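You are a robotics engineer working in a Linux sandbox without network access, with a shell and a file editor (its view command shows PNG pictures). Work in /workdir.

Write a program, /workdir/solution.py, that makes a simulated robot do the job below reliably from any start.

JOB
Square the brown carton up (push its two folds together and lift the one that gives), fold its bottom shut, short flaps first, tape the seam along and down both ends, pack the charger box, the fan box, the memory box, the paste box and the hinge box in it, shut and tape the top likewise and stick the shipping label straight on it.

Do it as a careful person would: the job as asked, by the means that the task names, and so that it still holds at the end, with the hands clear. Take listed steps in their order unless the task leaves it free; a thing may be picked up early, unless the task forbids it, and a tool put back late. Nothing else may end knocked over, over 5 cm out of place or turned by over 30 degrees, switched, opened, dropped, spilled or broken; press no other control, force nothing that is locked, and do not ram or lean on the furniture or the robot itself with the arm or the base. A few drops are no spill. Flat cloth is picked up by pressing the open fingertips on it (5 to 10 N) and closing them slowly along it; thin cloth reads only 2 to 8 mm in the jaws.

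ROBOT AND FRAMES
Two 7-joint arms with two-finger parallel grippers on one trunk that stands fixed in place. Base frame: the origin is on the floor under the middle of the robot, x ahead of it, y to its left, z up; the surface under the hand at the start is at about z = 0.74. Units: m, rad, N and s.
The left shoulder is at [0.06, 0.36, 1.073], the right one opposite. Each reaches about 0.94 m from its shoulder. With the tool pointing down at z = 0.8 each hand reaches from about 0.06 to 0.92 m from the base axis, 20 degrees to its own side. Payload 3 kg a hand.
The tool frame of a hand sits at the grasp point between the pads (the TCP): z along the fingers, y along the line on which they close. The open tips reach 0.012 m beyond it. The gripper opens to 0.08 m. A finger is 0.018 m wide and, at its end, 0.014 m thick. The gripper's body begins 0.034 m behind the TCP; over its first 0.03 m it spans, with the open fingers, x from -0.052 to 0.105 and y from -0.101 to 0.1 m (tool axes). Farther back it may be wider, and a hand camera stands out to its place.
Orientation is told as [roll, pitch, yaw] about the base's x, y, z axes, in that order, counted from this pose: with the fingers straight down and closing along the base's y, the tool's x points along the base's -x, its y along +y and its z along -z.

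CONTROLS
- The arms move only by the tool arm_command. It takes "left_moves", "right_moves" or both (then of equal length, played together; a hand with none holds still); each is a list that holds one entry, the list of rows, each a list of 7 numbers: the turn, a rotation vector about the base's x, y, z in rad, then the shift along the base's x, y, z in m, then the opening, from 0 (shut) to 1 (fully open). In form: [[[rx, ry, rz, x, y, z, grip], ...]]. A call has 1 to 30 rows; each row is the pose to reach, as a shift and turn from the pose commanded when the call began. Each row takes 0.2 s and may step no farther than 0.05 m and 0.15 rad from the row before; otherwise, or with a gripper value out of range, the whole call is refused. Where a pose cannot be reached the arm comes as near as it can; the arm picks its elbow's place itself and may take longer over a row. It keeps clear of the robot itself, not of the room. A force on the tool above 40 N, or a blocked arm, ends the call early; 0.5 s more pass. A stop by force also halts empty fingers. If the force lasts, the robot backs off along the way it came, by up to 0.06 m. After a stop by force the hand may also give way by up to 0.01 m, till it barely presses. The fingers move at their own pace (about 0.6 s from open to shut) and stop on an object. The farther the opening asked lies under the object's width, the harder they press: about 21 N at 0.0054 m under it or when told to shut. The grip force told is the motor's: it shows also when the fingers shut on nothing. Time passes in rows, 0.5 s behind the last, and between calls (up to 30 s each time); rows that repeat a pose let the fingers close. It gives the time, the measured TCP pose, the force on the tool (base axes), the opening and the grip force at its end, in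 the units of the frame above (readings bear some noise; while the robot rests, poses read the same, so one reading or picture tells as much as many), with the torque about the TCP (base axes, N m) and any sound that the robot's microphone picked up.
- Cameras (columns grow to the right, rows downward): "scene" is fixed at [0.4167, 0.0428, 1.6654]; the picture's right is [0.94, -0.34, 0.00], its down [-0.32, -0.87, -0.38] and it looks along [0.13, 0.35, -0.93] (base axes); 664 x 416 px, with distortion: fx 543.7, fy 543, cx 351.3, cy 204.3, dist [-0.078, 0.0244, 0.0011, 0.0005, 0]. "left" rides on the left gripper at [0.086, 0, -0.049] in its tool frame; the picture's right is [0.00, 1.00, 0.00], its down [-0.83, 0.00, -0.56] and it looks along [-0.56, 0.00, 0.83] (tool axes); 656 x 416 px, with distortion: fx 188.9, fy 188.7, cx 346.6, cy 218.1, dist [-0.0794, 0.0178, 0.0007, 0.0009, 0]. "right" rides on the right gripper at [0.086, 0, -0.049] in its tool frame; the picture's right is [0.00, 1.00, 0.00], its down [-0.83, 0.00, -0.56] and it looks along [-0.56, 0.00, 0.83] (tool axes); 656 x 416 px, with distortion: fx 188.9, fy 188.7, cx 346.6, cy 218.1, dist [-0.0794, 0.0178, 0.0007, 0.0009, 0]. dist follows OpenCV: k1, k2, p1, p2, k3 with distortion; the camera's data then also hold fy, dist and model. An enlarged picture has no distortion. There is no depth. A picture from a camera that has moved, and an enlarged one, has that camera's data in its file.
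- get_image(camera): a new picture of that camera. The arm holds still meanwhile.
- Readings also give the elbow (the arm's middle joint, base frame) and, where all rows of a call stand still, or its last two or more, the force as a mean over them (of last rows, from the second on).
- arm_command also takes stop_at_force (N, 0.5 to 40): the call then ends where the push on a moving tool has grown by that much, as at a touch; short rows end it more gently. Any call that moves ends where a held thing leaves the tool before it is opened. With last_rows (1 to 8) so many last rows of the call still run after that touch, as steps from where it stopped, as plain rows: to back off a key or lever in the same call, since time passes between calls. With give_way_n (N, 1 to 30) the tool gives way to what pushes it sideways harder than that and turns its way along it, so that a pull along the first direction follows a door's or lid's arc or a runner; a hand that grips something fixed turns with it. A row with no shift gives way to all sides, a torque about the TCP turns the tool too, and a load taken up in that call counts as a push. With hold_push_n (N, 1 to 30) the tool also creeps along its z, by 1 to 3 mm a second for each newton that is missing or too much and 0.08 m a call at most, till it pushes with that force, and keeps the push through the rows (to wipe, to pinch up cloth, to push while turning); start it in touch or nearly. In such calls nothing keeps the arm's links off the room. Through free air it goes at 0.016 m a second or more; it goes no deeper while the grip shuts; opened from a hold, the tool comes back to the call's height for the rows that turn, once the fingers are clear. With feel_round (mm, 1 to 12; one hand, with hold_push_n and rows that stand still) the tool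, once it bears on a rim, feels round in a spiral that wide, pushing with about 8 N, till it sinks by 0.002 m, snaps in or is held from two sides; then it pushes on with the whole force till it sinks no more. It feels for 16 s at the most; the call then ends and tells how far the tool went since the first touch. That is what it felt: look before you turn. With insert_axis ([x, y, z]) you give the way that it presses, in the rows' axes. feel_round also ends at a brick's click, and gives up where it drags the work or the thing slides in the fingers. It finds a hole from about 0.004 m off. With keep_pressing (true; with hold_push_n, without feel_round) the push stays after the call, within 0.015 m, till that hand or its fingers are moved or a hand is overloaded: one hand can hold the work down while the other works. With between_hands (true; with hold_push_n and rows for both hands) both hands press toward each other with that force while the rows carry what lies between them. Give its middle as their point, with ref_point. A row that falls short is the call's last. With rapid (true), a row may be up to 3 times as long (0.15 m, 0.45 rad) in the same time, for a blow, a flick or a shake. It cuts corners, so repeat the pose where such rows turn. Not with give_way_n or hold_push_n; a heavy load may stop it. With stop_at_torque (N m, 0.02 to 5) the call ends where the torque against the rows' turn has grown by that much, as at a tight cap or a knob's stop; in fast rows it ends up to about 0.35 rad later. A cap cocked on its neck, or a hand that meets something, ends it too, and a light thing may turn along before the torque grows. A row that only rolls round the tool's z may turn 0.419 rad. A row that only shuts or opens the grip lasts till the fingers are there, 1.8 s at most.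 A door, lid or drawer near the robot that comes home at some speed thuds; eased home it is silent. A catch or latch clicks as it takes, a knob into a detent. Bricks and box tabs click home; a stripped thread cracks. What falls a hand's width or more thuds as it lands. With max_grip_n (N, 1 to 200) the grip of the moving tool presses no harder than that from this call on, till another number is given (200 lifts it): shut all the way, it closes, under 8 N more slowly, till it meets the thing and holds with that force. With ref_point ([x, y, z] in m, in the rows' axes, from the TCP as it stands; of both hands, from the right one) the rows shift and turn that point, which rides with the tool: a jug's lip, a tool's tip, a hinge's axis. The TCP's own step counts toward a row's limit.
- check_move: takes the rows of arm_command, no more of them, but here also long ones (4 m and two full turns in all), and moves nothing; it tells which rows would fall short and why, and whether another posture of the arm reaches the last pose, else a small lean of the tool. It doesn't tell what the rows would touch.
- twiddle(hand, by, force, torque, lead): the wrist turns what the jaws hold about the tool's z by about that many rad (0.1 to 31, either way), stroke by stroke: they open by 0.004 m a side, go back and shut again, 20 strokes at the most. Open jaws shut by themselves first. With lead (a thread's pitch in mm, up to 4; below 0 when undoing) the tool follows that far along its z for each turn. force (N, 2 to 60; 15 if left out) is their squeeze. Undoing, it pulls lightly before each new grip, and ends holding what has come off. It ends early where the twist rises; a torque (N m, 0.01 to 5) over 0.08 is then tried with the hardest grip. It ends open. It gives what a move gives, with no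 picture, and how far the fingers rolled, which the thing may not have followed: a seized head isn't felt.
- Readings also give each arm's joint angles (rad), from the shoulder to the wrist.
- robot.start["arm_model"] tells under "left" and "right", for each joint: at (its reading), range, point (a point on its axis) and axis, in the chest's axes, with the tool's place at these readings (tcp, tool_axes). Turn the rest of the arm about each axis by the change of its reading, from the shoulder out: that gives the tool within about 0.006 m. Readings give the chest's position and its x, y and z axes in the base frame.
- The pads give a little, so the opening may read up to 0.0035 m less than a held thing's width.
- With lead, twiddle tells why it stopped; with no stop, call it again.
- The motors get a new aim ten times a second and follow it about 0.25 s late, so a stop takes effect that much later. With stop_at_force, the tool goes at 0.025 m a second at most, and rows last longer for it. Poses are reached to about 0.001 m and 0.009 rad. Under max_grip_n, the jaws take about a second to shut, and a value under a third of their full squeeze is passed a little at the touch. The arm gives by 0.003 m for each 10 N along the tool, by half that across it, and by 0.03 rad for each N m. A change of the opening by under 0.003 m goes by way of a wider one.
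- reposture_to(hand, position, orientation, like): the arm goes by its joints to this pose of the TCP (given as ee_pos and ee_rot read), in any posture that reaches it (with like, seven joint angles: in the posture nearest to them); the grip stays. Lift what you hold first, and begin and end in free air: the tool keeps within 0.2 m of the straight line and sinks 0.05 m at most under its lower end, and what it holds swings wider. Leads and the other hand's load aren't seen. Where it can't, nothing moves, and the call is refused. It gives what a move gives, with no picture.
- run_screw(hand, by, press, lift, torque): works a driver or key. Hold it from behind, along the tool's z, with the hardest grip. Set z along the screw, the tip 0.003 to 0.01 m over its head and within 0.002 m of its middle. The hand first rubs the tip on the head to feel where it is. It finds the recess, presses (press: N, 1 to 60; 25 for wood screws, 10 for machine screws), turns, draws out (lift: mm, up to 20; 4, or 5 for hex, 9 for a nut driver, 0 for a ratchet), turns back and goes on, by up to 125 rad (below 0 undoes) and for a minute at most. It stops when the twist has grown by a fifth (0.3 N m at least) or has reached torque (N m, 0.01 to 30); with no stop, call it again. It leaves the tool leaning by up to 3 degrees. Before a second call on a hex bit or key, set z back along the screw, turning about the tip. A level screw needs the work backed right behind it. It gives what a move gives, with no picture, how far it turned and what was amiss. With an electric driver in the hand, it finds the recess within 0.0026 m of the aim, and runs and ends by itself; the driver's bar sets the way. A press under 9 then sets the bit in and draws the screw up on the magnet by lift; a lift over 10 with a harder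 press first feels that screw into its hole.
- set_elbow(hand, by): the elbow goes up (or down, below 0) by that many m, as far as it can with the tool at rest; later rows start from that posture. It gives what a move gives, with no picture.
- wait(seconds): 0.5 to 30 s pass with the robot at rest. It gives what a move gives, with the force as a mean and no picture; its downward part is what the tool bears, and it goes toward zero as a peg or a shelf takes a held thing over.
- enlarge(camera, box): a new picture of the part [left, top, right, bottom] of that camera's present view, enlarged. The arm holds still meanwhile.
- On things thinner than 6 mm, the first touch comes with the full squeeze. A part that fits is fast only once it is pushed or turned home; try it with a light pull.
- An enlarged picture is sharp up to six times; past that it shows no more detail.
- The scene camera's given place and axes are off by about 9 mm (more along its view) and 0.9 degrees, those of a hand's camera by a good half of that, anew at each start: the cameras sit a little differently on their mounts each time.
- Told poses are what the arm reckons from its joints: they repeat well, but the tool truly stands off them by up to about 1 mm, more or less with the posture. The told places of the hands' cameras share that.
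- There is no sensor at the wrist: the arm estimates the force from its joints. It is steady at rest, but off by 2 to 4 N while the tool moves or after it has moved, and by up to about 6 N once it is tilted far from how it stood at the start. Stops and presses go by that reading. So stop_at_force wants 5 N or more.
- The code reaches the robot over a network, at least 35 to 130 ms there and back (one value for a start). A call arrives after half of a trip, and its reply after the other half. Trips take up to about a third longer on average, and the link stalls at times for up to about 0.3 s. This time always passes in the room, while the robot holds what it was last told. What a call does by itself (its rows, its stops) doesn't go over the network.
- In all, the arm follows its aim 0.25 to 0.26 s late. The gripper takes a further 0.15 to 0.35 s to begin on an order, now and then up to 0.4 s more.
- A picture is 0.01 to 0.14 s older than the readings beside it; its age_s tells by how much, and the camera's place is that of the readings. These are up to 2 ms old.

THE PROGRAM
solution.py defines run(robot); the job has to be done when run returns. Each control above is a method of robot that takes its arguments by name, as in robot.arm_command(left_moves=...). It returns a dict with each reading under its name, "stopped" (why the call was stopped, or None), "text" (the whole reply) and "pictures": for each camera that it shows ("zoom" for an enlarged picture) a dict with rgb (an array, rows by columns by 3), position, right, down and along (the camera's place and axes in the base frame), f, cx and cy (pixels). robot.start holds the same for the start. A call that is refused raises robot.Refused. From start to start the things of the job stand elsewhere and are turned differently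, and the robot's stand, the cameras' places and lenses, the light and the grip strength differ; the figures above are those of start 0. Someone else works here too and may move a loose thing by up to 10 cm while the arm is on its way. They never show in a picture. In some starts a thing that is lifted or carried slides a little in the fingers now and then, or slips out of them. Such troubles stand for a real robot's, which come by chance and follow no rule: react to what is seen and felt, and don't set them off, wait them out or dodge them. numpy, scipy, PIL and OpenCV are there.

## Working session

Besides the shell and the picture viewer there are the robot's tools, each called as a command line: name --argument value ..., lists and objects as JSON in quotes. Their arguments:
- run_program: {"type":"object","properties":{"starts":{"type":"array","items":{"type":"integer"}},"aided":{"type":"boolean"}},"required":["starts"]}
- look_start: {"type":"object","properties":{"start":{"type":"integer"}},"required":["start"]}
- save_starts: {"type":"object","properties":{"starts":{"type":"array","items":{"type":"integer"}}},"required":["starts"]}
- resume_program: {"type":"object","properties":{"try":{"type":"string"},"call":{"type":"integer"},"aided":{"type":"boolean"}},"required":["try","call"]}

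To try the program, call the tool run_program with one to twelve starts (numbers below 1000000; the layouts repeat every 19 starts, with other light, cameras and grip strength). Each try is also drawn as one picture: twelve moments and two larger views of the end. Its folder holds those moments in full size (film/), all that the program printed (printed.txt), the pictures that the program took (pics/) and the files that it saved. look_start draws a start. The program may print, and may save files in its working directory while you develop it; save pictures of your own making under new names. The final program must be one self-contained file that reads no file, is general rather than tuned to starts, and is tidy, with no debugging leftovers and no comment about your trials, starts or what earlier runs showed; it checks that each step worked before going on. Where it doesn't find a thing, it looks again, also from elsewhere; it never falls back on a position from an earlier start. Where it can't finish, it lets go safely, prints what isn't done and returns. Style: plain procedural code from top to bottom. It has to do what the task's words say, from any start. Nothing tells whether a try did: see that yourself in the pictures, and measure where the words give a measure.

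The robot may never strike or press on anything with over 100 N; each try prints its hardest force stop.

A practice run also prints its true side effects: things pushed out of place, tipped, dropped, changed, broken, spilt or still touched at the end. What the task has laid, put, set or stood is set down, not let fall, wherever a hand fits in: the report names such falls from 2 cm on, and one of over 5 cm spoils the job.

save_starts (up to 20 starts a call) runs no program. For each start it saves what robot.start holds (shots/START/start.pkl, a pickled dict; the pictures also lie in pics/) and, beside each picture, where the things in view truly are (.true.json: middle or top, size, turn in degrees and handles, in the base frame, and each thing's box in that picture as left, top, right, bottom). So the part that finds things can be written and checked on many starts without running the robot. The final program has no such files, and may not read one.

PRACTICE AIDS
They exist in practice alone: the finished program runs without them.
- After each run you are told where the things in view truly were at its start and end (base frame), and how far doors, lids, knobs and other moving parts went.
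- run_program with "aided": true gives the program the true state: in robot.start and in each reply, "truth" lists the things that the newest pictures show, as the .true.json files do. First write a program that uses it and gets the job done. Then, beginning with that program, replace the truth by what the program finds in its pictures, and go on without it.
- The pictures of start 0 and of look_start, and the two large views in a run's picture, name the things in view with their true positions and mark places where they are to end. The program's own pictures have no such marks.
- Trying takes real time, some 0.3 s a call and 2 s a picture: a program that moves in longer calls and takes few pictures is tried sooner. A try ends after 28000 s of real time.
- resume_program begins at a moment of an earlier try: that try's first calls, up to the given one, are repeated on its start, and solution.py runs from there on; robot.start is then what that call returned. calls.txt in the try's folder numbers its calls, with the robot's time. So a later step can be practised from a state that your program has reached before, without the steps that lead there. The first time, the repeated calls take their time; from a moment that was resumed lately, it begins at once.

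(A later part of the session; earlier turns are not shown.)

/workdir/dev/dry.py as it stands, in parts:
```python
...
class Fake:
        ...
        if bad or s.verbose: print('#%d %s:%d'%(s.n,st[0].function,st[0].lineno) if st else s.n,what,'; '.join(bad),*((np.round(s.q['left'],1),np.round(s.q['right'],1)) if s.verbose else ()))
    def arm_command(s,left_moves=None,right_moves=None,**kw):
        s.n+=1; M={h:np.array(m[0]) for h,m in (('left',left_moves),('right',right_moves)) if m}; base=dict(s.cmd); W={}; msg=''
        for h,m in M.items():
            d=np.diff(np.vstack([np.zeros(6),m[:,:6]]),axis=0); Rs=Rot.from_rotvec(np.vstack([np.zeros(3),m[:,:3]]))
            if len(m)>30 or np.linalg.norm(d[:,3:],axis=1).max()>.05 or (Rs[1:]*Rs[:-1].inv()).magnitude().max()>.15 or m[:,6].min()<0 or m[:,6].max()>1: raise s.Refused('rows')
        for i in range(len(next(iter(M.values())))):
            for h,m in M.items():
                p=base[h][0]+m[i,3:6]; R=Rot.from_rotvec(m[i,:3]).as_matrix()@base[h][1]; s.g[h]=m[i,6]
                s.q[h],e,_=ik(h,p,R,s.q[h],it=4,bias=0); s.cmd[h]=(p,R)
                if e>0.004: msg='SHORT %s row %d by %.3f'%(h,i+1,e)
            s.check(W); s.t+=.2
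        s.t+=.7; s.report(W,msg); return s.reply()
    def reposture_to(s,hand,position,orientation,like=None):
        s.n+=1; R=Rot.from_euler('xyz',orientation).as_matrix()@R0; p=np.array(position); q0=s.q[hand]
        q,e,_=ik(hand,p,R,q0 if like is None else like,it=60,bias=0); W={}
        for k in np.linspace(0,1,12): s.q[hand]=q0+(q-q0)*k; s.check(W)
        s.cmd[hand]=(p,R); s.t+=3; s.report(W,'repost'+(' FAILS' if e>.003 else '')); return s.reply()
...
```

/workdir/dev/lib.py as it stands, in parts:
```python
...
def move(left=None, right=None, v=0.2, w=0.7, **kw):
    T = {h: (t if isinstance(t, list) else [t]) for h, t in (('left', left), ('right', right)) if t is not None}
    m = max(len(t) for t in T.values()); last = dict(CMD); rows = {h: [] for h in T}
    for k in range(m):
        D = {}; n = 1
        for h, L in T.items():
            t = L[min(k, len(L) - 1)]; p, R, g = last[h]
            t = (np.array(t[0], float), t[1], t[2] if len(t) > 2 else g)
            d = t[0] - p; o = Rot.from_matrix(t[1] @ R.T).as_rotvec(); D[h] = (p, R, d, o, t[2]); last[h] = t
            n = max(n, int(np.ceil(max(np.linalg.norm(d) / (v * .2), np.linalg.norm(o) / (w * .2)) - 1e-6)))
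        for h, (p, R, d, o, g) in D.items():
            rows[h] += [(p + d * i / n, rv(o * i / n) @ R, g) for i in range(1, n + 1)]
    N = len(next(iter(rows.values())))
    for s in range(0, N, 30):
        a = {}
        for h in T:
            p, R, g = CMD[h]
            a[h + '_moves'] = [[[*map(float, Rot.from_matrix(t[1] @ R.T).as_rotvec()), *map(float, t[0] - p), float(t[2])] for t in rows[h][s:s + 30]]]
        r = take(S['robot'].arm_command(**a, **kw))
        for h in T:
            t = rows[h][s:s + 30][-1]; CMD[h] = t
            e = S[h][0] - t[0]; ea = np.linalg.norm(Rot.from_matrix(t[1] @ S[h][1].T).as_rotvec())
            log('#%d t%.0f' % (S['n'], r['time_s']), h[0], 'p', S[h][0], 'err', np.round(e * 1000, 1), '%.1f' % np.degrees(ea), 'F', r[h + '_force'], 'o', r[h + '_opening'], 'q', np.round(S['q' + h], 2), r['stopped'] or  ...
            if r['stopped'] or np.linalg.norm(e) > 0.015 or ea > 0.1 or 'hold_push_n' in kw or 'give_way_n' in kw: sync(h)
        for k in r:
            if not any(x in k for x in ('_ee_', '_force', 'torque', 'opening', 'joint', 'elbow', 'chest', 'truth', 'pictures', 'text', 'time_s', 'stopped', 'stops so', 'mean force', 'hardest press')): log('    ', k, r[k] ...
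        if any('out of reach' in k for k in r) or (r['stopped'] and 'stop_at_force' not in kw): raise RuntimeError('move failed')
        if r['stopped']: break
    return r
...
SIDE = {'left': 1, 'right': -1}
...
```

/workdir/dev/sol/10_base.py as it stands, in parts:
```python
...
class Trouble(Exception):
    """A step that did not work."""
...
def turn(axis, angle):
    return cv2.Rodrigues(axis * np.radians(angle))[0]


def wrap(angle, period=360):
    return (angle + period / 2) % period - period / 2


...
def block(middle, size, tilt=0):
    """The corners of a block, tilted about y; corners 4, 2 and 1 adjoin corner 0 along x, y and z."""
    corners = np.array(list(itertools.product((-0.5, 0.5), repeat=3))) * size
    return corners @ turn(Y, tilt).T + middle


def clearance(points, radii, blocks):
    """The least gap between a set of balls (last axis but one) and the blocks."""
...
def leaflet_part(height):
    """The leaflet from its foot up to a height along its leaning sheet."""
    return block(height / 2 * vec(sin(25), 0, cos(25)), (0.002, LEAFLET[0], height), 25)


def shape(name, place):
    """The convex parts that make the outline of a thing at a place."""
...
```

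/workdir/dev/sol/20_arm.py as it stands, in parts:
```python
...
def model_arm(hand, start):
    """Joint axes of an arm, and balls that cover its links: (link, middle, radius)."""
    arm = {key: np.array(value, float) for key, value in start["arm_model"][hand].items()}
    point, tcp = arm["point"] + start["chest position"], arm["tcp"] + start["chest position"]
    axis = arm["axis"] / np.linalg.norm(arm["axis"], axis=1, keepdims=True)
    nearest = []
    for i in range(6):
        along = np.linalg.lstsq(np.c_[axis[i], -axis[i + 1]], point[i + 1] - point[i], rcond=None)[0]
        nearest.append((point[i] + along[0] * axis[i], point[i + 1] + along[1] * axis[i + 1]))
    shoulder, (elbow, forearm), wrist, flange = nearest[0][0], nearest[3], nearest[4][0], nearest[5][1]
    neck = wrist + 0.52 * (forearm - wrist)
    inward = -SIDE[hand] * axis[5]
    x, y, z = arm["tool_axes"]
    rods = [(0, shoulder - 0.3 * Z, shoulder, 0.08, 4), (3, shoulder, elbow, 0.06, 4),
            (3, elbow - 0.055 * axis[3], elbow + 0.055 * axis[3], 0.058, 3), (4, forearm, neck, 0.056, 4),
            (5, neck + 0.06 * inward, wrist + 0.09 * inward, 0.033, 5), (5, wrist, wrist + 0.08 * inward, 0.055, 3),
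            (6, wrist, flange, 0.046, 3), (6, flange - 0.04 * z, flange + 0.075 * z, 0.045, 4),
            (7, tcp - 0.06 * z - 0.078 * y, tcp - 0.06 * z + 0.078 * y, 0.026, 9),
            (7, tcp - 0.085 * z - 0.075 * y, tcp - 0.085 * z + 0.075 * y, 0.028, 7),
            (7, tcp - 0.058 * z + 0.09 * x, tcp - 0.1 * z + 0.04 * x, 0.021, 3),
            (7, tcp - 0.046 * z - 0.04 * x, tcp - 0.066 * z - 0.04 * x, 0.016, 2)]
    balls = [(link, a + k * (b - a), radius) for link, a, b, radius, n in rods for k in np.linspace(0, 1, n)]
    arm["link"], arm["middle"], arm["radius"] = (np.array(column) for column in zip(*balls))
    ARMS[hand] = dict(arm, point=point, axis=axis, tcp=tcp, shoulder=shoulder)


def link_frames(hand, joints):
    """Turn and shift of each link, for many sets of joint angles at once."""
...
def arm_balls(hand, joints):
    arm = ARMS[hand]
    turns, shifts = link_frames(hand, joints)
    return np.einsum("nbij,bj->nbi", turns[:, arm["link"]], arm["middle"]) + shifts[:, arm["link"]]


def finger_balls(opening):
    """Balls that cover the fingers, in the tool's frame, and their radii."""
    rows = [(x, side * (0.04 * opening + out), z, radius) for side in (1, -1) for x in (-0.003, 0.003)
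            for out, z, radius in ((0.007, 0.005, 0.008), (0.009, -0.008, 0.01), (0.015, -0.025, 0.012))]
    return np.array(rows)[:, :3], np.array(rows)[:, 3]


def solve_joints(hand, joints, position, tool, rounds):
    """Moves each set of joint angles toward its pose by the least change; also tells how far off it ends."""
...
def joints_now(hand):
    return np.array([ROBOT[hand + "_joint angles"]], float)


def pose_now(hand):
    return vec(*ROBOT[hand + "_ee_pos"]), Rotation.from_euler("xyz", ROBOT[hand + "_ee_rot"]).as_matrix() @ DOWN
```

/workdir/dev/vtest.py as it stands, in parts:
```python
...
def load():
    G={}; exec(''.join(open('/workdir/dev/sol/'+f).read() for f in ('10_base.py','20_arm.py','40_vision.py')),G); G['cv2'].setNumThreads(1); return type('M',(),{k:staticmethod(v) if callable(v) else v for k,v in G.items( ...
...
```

```bash
cd /workdir
cat > dev/sol/30_motion.py <<'E'


# ---------------------------------------------------------------- moving

def call(control, **arguments):
    reply = getattr(ROBOT["link"], control)(**arguments)
    ROBOT.update(reply)
    return reply


def both(pose_of, *arguments, speed=0.2, **named):
    """A step for both hands; pose_of takes the side first, 1 for the left hand."""
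    return {"speed": speed, **{hand: pose_of(side, *arguments, **named) for hand, side in SIDE.items()}}


def shifted(pose, shift, opening=None):
    return pose[0] + shift, pose[1], pose[2] if opening is None else opening


def rows_of(steps, start, stride=1):
    """Per hand, the poses along straight lines through the steps, a row (or so many rows) apart."""
    last = dict(start)
    rows = {hand: [] for hand in SIDE if any(hand in step for step in steps)}
    for step in steps:
        goal = {hand: step.get(hand, last[hand]) for hand in rows}
        ways = {hand: (goal[hand][0] - last[hand][0],
                       Rotation.from_matrix(goal[hand][1] @ last[hand][1].T).as_rotvec(degrees=True)) for hand in rows}
        length = 0.2 * step.get("speed", 0.2) if stride == 1 else 0.03 * stride
        count = int(max(max(np.linalg.norm(shift) / length, np.linalg.norm(twist) / (8.3 * stride))
                        for shift, twist in ways.values()) - 1e-6) + 1
        for hand, (shift, twist) in ways.items():
            rows[hand] += [(last[hand][0] + k * shift, turn(twist, k) @ last[hand][1], goal[hand][2])
                           for k in np.arange(1, count + 1) / count]
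        last.update(goal)
    return rows


def follow(*steps, **options):
    """Moves through the steps and tells what was heard; with stop_at_force, tells whether it touched."""
    rows = rows_of(steps, AIM)
    heard = ""
    for first in range(0, max(map(len, rows.values())), 30):
        part = {hand: poses[first:first + 30] for hand, poses in rows.items()}
        moves = {hand + "_moves": [[np.r_[Rotation.from_matrix(tool @ AIM[hand][1].T).as_rotvec(),
                                          position - AIM[hand][0], opening].tolist()
                                    for position, tool, opening in poses]] for hand, poses in part.items()}
        reply = call("arm_command", **moves, **options)
        heard += str(reply.get("heard", ""))
        hitch = reply["stopped"] or " ".join(f"{key} {reply[key]}" for key in reply if "out of reach" in key)
        for hand, poses in part.items():
            AIM[hand] = (*pose_now(hand), poses[-1][2]) if hitch else poses[-1]
        if hitch and not (options and reply["stopped"]):
            raise Trouble(hitch)
        if hitch:
            return True
    return False if options else heard


def set_grip(opening, *hands):
    follow(*[{hand: shifted(AIM[hand], 0, opening) for hand in hands}] * 2)


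def feeder_part():
    return at(PLACES["label"], block((0.031, 0, FEEDER[2] / 2), vec(*FEEDER) - (0.01, 0, 0)))


def obstacles(*but):
    """Blocks for the table, the wall on its left, the apparatus on its right and the things on it."""
    table = PLACES["table"]
    blocks = [at(table, block((0, -0.4, -0.05), (TABLE_SIZE[0], 2, 0.1))),
              at(table, block((0, TABLE_SIZE[1] / 2 + 0.495, 0), (4, 1, 4))),
              at(table, block((0.15, -TABLE_SIZE[1] / 2 - 0.34, 0), (0.4, 0.6, 0.26)))]
    for name, place in PLACES.items():
        if name in but or name == "table":
            continue
        if name == "leaflet":
            blocks.append(at(place, leaflet_part(LEAFLET[1])))
        elif name == "label":
            blocks += [feeder_part(), *shape(name, place)]
        elif name == "gun":
            blocks += [shape(name, place)[0], at(place, block((0.036, 0.009, 0.029), (0.1, 0.1, 0.058))),
                       at(place, block((0.12, -0.04, 0.029), (0.07, 0.05, 0.058)))]
        else:
            blocks += shape(name, place)
    return blocks


def hand_room(poses, blocks):
    """For each pose of a hand, the least gap to the blocks of its body, and that of its fingers."""
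    arm = ARMS["left"]
    own = arm["link"] == 7
    body = (arm["middle"][own] - arm["tcp"]) @ arm["tool_axes"].T
    fingers = np.array([position + finger_balls(opening)[0] @ tool.T for position, tool, opening in poses])
    return (clearance(np.array([position + body @ tool.T for position, tool, _ in poses]), arm["radius"][own], blocks),
            clearance(fingers, finger_balls(0)[1], blocks))


def lack(value, wanted):
    """A cost that is 0 from the wanted value up, 1 at nothing and grows fast below that."""
    return np.maximum(1 - value / wanted, 0) ** 2


def ball_gap(first, first_radii, second, second_radii):
    distances = np.linalg.norm(first[..., :, None, :] - second[..., None, :, :], axis=-1)
    return (distances - first_radii[:, None] - second_radii).min((-2, -1))


def postures(hand, paths, blocks):
    """Tries each path (equally many poses) from many postures of the arm.

    Gives the costs (path, posture) and the joint angles (path, posture, pose).
    """
    arm, now = ARMS[hand], joints_now(hand)
    seeds = np.array([(swing, 0.2 + 0.6 * abs(swing), -swing, 2.2, roll, 0.8, 0)
                      for swing in (0, -0.5, 0.5, -1.2, 1.2) for roll in (0, -1.7, 1.7)] + [now[0]])
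    positions = np.repeat([[pose[0] for pose in path] for path in paths], len(seeds), axis=0)
    tools = np.repeat([[pose[1] for pose in path] for path in paths], len(seeds), axis=0)
    joints = np.tile(seeds, (len(paths), 1))
    wrists = positions[:, 0] - 0.2 * tools[:, 0, :, 2] - arm["shoulder"]
    joints[:, 0] -= SIDE[hand] * np.arctan2(wrists[:, 1], wrists[:, 0])
    joints[len(seeds) - 1::len(seeds)] = now
    rest = arm["tool_axes"] @ link_frames(hand, joints)[0][:, 7].transpose(0, 2, 1) @ tools[:, 0]
    roll = np.arctan2(rest[:, 1, 0] - rest[:, 0, 1], rest[:, 0, 0] + rest[:, 1, 1])
    middle = arm["range"][6].mean()
    joints[:, 6] = middle + wrap(joints[:, 6] + roll * (arm["axis"][6] @ arm["tool_axes"][2]) - middle, 2 * np.pi)

    track, worst = [], 0
    far, near = arm["link"] >= 5, arm["link"] == 0
    for i in range(positions.shape[1]):
        joints, miss = solve_joints(hand, joints, positions[:, i], tools[:, i], 5 if i else 25)
        balls = arm_balls(hand, joints)
        margin = np.minimum(joints - arm["range"][:, 0], arm["range"][:, 1] - joints).min(1)
        own = (arm["link"] > 0) & (arm["link"] < 7)
        cost = (4000 * np.maximum(miss - 0.001, 0) + 5 * lack(margin, 0.2) + 3 * (1.4 - balls[:, 9, 2])
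                + 8 * lack(clearance(balls[:, own], arm["radius"][own], blocks), 0.025)
                + 8 * lack(ball_gap(balls[:, far], arm["radius"][far], balls[:, near], arm["radius"][near]), 0.06))
        worst = np.maximum(worst, cost)
        track.append(joints)
    costs = worst + 0.1 * np.linalg.norm(track[0] - now, axis=1)
    return costs.reshape(len(paths), -1), np.stack(track, 1).reshape(len(paths), len(seeds), -1, 7)


def travel(hand, pose, joints):
    angles = Rotation.from_matrix(pose[1] @ DOWN).as_euler("xyz")
    reply = call("reposture_to", hand=hand, position=pose[0].tolist(), orientation=angles.tolist(), like=joints.tolist())
    AIM[hand] = (*(pose_now(hand) if reply["stopped"] else pose[:2]), AIM[hand][2])
    if reply["stopped"]:
        raise Trouble(reply["stopped"])


def prepare(*steps, but=()):
    """Brings the hands to the first step, in the postures that suit all the steps best."""
    blocks = obstacles(*but)
    rows = rows_of(steps, {**AIM, **steps[0]}, stride=2)
    costs, tracks, balls = {}, {}, {}
    for hand, arm in ARMS.items():
        costs[hand], tracks[hand] = np.zeros(1), joints_now(hand)[None]
        if hand in rows:
            cost, track = (values[0] for values in postures(hand, [rows[hand]], blocks))
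            way = joints_now(hand) + np.linspace(0.15, 0.85, 6)[:, None, None] * (track[:, 0] - joints_now(hand))
            room = clearance(arm_balls(hand, way.reshape(-1, 7)), arm["radius"], blocks).reshape(6, -1).min(0)
            cost = cost + 4 * lack(room, 0.025)
            best = np.argsort(cost)[:8]
            costs[hand], tracks[hand] = cost[best], track[best]
        balls[hand] = arm_balls(hand, tracks[hand].reshape(-1, 7)).reshape(*tracks[hand].shape[:2], -1, 3)
    gaps = np.array([ball_gap(left, ARMS["left"]["radius"], balls["right"], ARMS["right"]["radius"])
                     for left in balls["left"]])
    total = costs["left"][:, None] + costs["right"] + 4 * lack(gaps - 0.05, 0.05).max(2)
    choice = dict(zip(SIDE, np.unravel_index(total.argmin(), total.shape)))

    # The hand that gives room goes first.
    waiting = sorted(rows, key=lambda hand: SIDE[hand] * (AIM[hand][0][1] - steps[0][hand][0][1]))
    for hand in 2 * waiting:
        goal = tracks[hand][choice[hand], 0]
        if np.abs(goal - joints_now(hand)).max() > 0.15 and hand in waiting:
            try:
                travel(hand, steps[0][hand], goal)
            except ROBOT["link"].Refused:
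                continue
        waiting = [other for other in waiting if other != hand]
    if waiting:
        raise Trouble(f"the {waiting[0]} arm finds no way to its next pose")


def look_pose(side, x, y, height=0.34, yaw=0, lean=0):
    """A hand above the table, turned outward by yaw and leaning back by lean."""
    return vec(x, y, TABLE + height), turn(Z, -side * yaw) @ turn(Y, lean) @ DOWN, 1.0


def park(hand):
    prepare({hand: look_pose(SIDE[hand], 0.42, 0.42 if hand == "left" else -0.36, 0.5)})
E
cat dev/exp_survey.py; python3 -c "
import pickle; s=pickle.load(open('shots/1/start.pkl','rb')); print([k for k in s])"
```

```text
def run(robot):
    init(robot); D = []
    for h in ('right', 'left'): travel(h, A(0.45, 0.11 + SIDE[h]*0.22, 1.08), R0)
    for x, z, yaw, tilt in ((0.45, 1.08, 0, 0), (0.55, 1.02, 30, 30), (0.62, 1.1, 160, 0), (0.55, 1.08, 90, 0)):
        move(**{h: (A(x, 0.11 + s*0.22, z), Rz(-s*yaw) @ Ry(tilt) @ R0, 1) for h, s in SIDE.items()}, v=0.24)
        if dry(): continue
        for h in SIDE:
            r = robot.get_image(camera=h); D.append(dict(r['pictures'][h], hand=h, pose=S[h], truth=r.get('truth')))
    if not dry():
        r = robot.get_image(camera='scene'); D.append(dict(r['pictures']['scene'], hand='scene', truth=r.get('truth')))
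        pickle.dump(D, open('survey.pkl', 'wb'))
['stopped', 'text', 'time_s', 'left_ee_pos', 'left_ee_rot', 'left_force', 'left_ft_torque', 'left_opening', 'left_grasp_force', 'left_joint angles', 'left_elbow', 'right_ee_pos', 'right_ee_rot', 'right_force', 'right_ft_torque', 'right_opening', 'right_grasp_force', 'right_joint angles', 'right_elbow', 'chest position', 'chest axes', 'pictures', 'arm_model']
```

```bash
cd /workdir && ls && ls dev dev/sol && wc -l dev/sol/* dev/*.py
```

```text
__pycache__
dev
pics
runs
shots
solution.py
start0
v
dev:
d.sh
dry.py
exp.py
exp_label.py
exp_pack.py
exp_packT.py
exp_survey.py
exp_tape019.py
fitik.py
geo.py
kin.py
last.sh
lib.py
lib0.py
mk.sh
mont.py
sol
steps.py
tail.py
truth.pkl
truth.py
vtest.py

dev/sol:
10_base.py
20_arm.py
30_motion.py
40_vision.py
  140 dev/sol/10_base.py
   78 dev/sol/20_arm.py
  191 dev/sol/30_motion.py
  212 dev/sol/40_vision.py
   60 dev/dry.py
   14 dev/exp.py
   14 dev/exp_label.py
   12 dev/exp_pack.py
   13 dev/exp_packT.py
   11 dev/exp_survey.py
   19 dev/exp_tape019.py
   21 dev/fitik.py
   28 dev/geo.py
   44 dev/kin.py
  135 dev/lib.py
   63 dev/lib0.py
   16 dev/mont.py
  204 dev/steps.py
    5 dev/tail.py
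   25 dev/truth.py
   38 dev/vtest.py
 1343 total
```

```bash
cd /workdir && cat dev/sol/10_base.py dev/sol/20_arm.py
```

```text
"""Sets up a flat carton, tapes its bottom, packs five boxes, tapes its top and labels it.

Lengths are in metres and angles in degrees, joint angles excepted. A pose of a hand is
(position, axes, opening). A place of a thing is (x, y, yaw, ...) on the table.
"""
import itertools

import cv2
import numpy as np
from scipy.optimize import least_squares
from scipy.spatial.transform import Rotation

X, Y, Z = np.eye(3)
SIDE = {"left": 1, "right": -1}
DOWN = np.diag([-1.0, 1.0, -1.0])       # tool axes with the fingers down, closing along y
TABLE = 0.74
TABLE_SIZE = (0.7, 0.8)
TIP = 0.0122                            # from the TCP to the fingertips

# The carton: its hinges from the middle, their heights over the table, and the flaps' length.
HALF = {"short": 0.112, "long": 0.0768}
HINGE = {"bottom": {"short": 0.1635, "long": 0.167}, "top": {"short": 0.088, "long": 0.092}}
FLAP = 0.076
CARD = 0.0035
FLAT = (0.243, 0.372)
LABEL = (0.114, 0.076)
LEAFLET = (0.42, 0.3)
FEEDER = (0.118, 0.12, 0.075)
BOXES = {"memory": (0.08, 0.042, 0.018), "paste": (0.07, 0.026, 0.024), "charger": (0.09, 0.048, 0.03),
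         "fan": (0.055, 0.055, 0.022), "hinge": (0.075, 0.034, 0.024)}
# The tape gun lying on its side, from its middle, with x toward its nose.
GUN_GRIP = np.array([-0.042, -0.017, 0.002])
GUN_ROLLER = np.array([0.1415, -0.0505, 0.0])

ROBOT = {}      # the robot's link and its newest readings
ARMS = {}       # per hand: the model of the arm
AIM = {}        # per hand: the pose last commanded
CAMERAS = {}    # per hand: the colour of the table and the error of the mount
PLACES = {}     # per thing: where it was last seen


class Trouble(Exception):
    """A step that did not work."""


# ---------------------------------------------------------------- geometry

def vec(*values):
    return np.array(values, float)


def sin(angle):
    return np.sin(np.radians(angle))


def cos(angle):
    return np.cos(np.radians(angle))


def turn(axis, angle):
    return cv2.Rodrigues(axis * np.radians(angle))[0]


def wrap(angle, period=360):
    return (angle + period / 2) % period - period / 2


def axes(along, camera_side):
    """Tool axes with the fingers along one direction and the camera toward another."""
    y = np.cross(along, camera_side)
    y = y / np.linalg.norm(y)
    return np.column_stack([np.cross(y, along), y, along])


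def at(place, points):
    """Points given in the frame of a place on the table, in the base frame."""
    return np.asarray(points, float) @ turn(Z, place[2]).T + (place[0], place[1], TABLE)


def block(middle, size, tilt=0):
    """The corners of a block, tilted about y; corners 4, 2 and 1 adjoin corner 0 along x, y and z."""
    corners = np.array(list(itertools.product((-0.5, 0.5), repeat=3))) * size
    return corners @ turn(Y, tilt).T + middle


def clearance(points, radii, blocks):
    """The least gap between a set of balls (last axis but one) and the blocks."""
    least = np.full(points.shape[:-2], 1.0)
    for corners in blocks:
        edges = corners[[4, 2, 1]] - corners[0]
        size = np.linalg.norm(edges, axis=1)
        beyond = np.abs((points - corners.mean(0)) @ (edges.T / size)) - size / 2
        gaps = np.linalg.norm(np.maximum(beyond, 0), axis=-1) + np.minimum(beyond.max(-1), 0) - radii
        least = np.minimum(least, gaps.min(-1))
    return least


# ---------------------------------------------------------------- the things' shapes, as convex parts

def carton_parts(end, skew, *flaps):
    """Walls and upper flaps of the carton with that end up; a flap's angle is 0 upright and 90 shut."""
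    parts = []
    for (kind, azimuth), angle in zip((("short", 0), ("short", 180), ("long", 90), ("long", 270)), flaps):
        width = 2 * (sum(HALF.values()) - HALF[kind])
        hinge = vec(HALF[kind], 0, HINGE[end][kind])
        wall = block(hinge * (1, 1, 0.5), (CARD, width + CARD, hinge[2]))
        flap = block(hinge + FLAP / 2 * vec(-sin(angle), 0, cos(angle)), (CARD, width - CARD, FLAP), -angle)
        parts += [part @ turn(Z, azimuth).T for part in (wall, flap)]
    return [part + np.outer(part[:, 1], X) * sin(skew) for part in parts]


def gun_parts():
    angles = np.arange(0, 360, 20)
    roll = np.vstack([np.c_[0.036 + 0.054 * cos(angles), 0.0085 + 0.054 * sin(angles), 0 * angles + z]
                      for z in (0.004, 0.054)])
    return [block((-0.089, -0.017, 0.029), (0.128, 0.022, 0.03)), roll]


def leaflet_part(height):
    """The leaflet from its foot up to a height along its leaning sheet."""
    return block(height / 2 * vec(sin(25), 0, cos(25)), (0.002, LEAFLET[0], height), 25)


def shape(name, place):
    """The convex parts that make the outline of a thing at a place."""
    if name in HINGE:
        parts = carton_parts(name, *place[3:])
    elif name in BOXES:
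        parts = [block((0, 0, place[5] / 2), place[3:])]
    elif name == "gun":
        parts = gun_parts()
    elif name == "flat":
        parts = [block((0, 0, 0.005), (*FLAT, 0.008))]
    elif name == "label":
        parts = [block((0, 0, FEEDER[2]), (*LABEL, 0.0004))]
    elif name == "leaflet":
        parts = [leaflet_part(0.05)]
    else:
        parts = [block((0, 0, -0.001), (*TABLE_SIZE, 0.002))]
    return [at(place, part) for part in parts]


# ---------------------------------------------------------------- the arms' model

def model_arm(hand, start):
    """Joint axes of an arm, and balls that cover its links: (link, middle, radius)."""
    arm = {key: np.array(value, float) for key, value in start["arm_model"][hand].items()}
    point, tcp = arm["point"] + start["chest position"], arm["tcp"] + start["chest position"]
    axis = arm["axis"] / np.linalg.norm(arm["axis"], axis=1, keepdims=True)
    nearest = []
    for i in range(6):
        along = np.linalg.lstsq(np.c_[axis[i], -axis[i + 1]], point[i + 1] - point[i], rcond=None)[0]
        nearest.append((point[i] + along[0] * axis[i], point[i + 1] + along[1] * axis[i + 1]))
    shoulder, (elbow, forearm), wrist, flange = nearest[0][0], nearest[3], nearest[4][0], nearest[5][1]
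    neck = wrist + 0.52 * (forearm - wrist)
    inward = -SIDE[hand] * axis[5]
    x, y, z = arm["tool_axes"]
    rods = [(0, shoulder - 0.3 * Z, shoulder, 0.08, 4), (3, shoulder, elbow, 0.06, 4),
            (3, elbow - 0.055 * axis[3], elbow + 0.055 * axis[3], 0.058, 3), (4, forearm, neck, 0.056, 4),
            (5, neck + 0.06 * inward, wrist + 0.09 * inward, 0.033, 5), (5, wrist, wrist + 0.08 * inward, 0.055, 3),
            (6, wrist, flange, 0.046, 3), (6, flange - 0.04 * z, flange + 0.075 * z, 0.045, 4),
            (7, tcp - 0.06 * z - 0.078 * y, tcp - 0.06 * z + 0.078 * y, 0.026, 9),
            (7, tcp - 0.085 * z - 0.075 * y, tcp - 0.085 * z + 0.075 * y, 0.028, 7),
            (7, tcp - 0.058 * z + 0.09 * x, tcp - 0.1 * z + 0.04 * x, 0.021, 3),
            (7, tcp - 0.046 * z - 0.04 * x, tcp - 0.066 * z - 0.04 * x, 0.016, 2)]
    balls = [(link, a + k * (b - a), radius) for link, a, b, radius, n in rods for k in np.linspace(0, 1, n)]
    arm["link"], arm["middle"], arm["radius"] = (np.array(column) for column in zip(*balls))
    ARMS[hand] = dict(arm, point=point, axis=axis, tcp=tcp, shoulder=shoulder)


def link_frames(hand, joints):
    """Turn and shift of each link, for many sets of joint angles at once."""
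    arm = ARMS[hand]
    turns, shifts = [np.tile(np.eye(3), (len(joints), 1, 1))], [np.zeros((len(joints), 3))]
    for axis, point, angle in zip(arm["axis"], arm["point"], (joints - arm["at"]).T[:, :, None, None]):
        cross = np.cross(np.eye(3), axis)
        turns.append(turns[-1] @ (np.eye(3) + np.sin(angle) * cross + (1 - np.cos(angle)) * (cross @ cross)))
        shifts.append(shifts[-1] + (turns[-2] - turns[-1]) @ point)
    return np.stack(turns, 1), np.stack(shifts, 1)


def arm_balls(hand, joints):
    arm = ARMS[hand]
    turns, shifts = link_frames(hand, joints)
    return np.einsum("nbij,bj->nbi", turns[:, arm["link"]], arm["middle"]) + shifts[:, arm["link"]]


def finger_balls(opening):
    """Balls that cover the fingers, in the tool's frame, and their radii."""
    rows = [(x, side * (0.04 * opening + out), z, radius) for side in (1, -1) for x in (-0.003, 0.003)
            for out, z, radius in ((0.007, 0.005, 0.008), (0.009, -0.008, 0.01), (0.015, -0.025, 0.012))]
    return np.array(rows)[:, :3], np.array(rows)[:, 3]


def solve_joints(hand, joints, position, tool, rounds):
    """Moves each set of joint angles toward its pose by the least change; also tells how far off it ends."""
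    arm = ARMS[hand]
    for done in range(rounds + 1):
        turns, shifts = link_frames(hand, joints)
        tcp = turns[:, 7] @ arm["tcp"] + shifts[:, 7]
        twist = Rotation.from_matrix(tool @ arm["tool_axes"] @ turns[:, 7].transpose(0, 2, 1)).as_rotvec()
        error = np.hstack([position - tcp, 0.3 * twist])
        if done == rounds:
            return joints, np.linalg.norm(error, axis=1)
        axis = np.einsum("nkij,kj->nki", turns[:, :7], arm["axis"])
        point = np.einsum("nkij,kj->nki", turns[:, :7], arm["point"]) + shifts[:, :7]
        effect = np.concatenate([np.cross(axis, tcp[:, None] - point), 0.3 * axis], axis=2)
        step = (effect @ np.linalg.solve(effect.transpose(0, 2, 1) @ effect + 1e-4 * np.eye(6), error[..., None]))[..., 0]
        step /= np.maximum(1, np.abs(step).max(1, keepdims=True) / 0.3)
        joints = np.clip(joints + step, *arm["range"].T)


def joints_now(hand):
    return np.array([ROBOT[hand + "_joint angles"]], float)


def pose_now(hand):
    return vec(*ROBOT[hand + "_ee_pos"]), Rotation.from_euler("xyz", ROBOT[hand + "_ee_rot"]).as_matrix() @ DOWN
```

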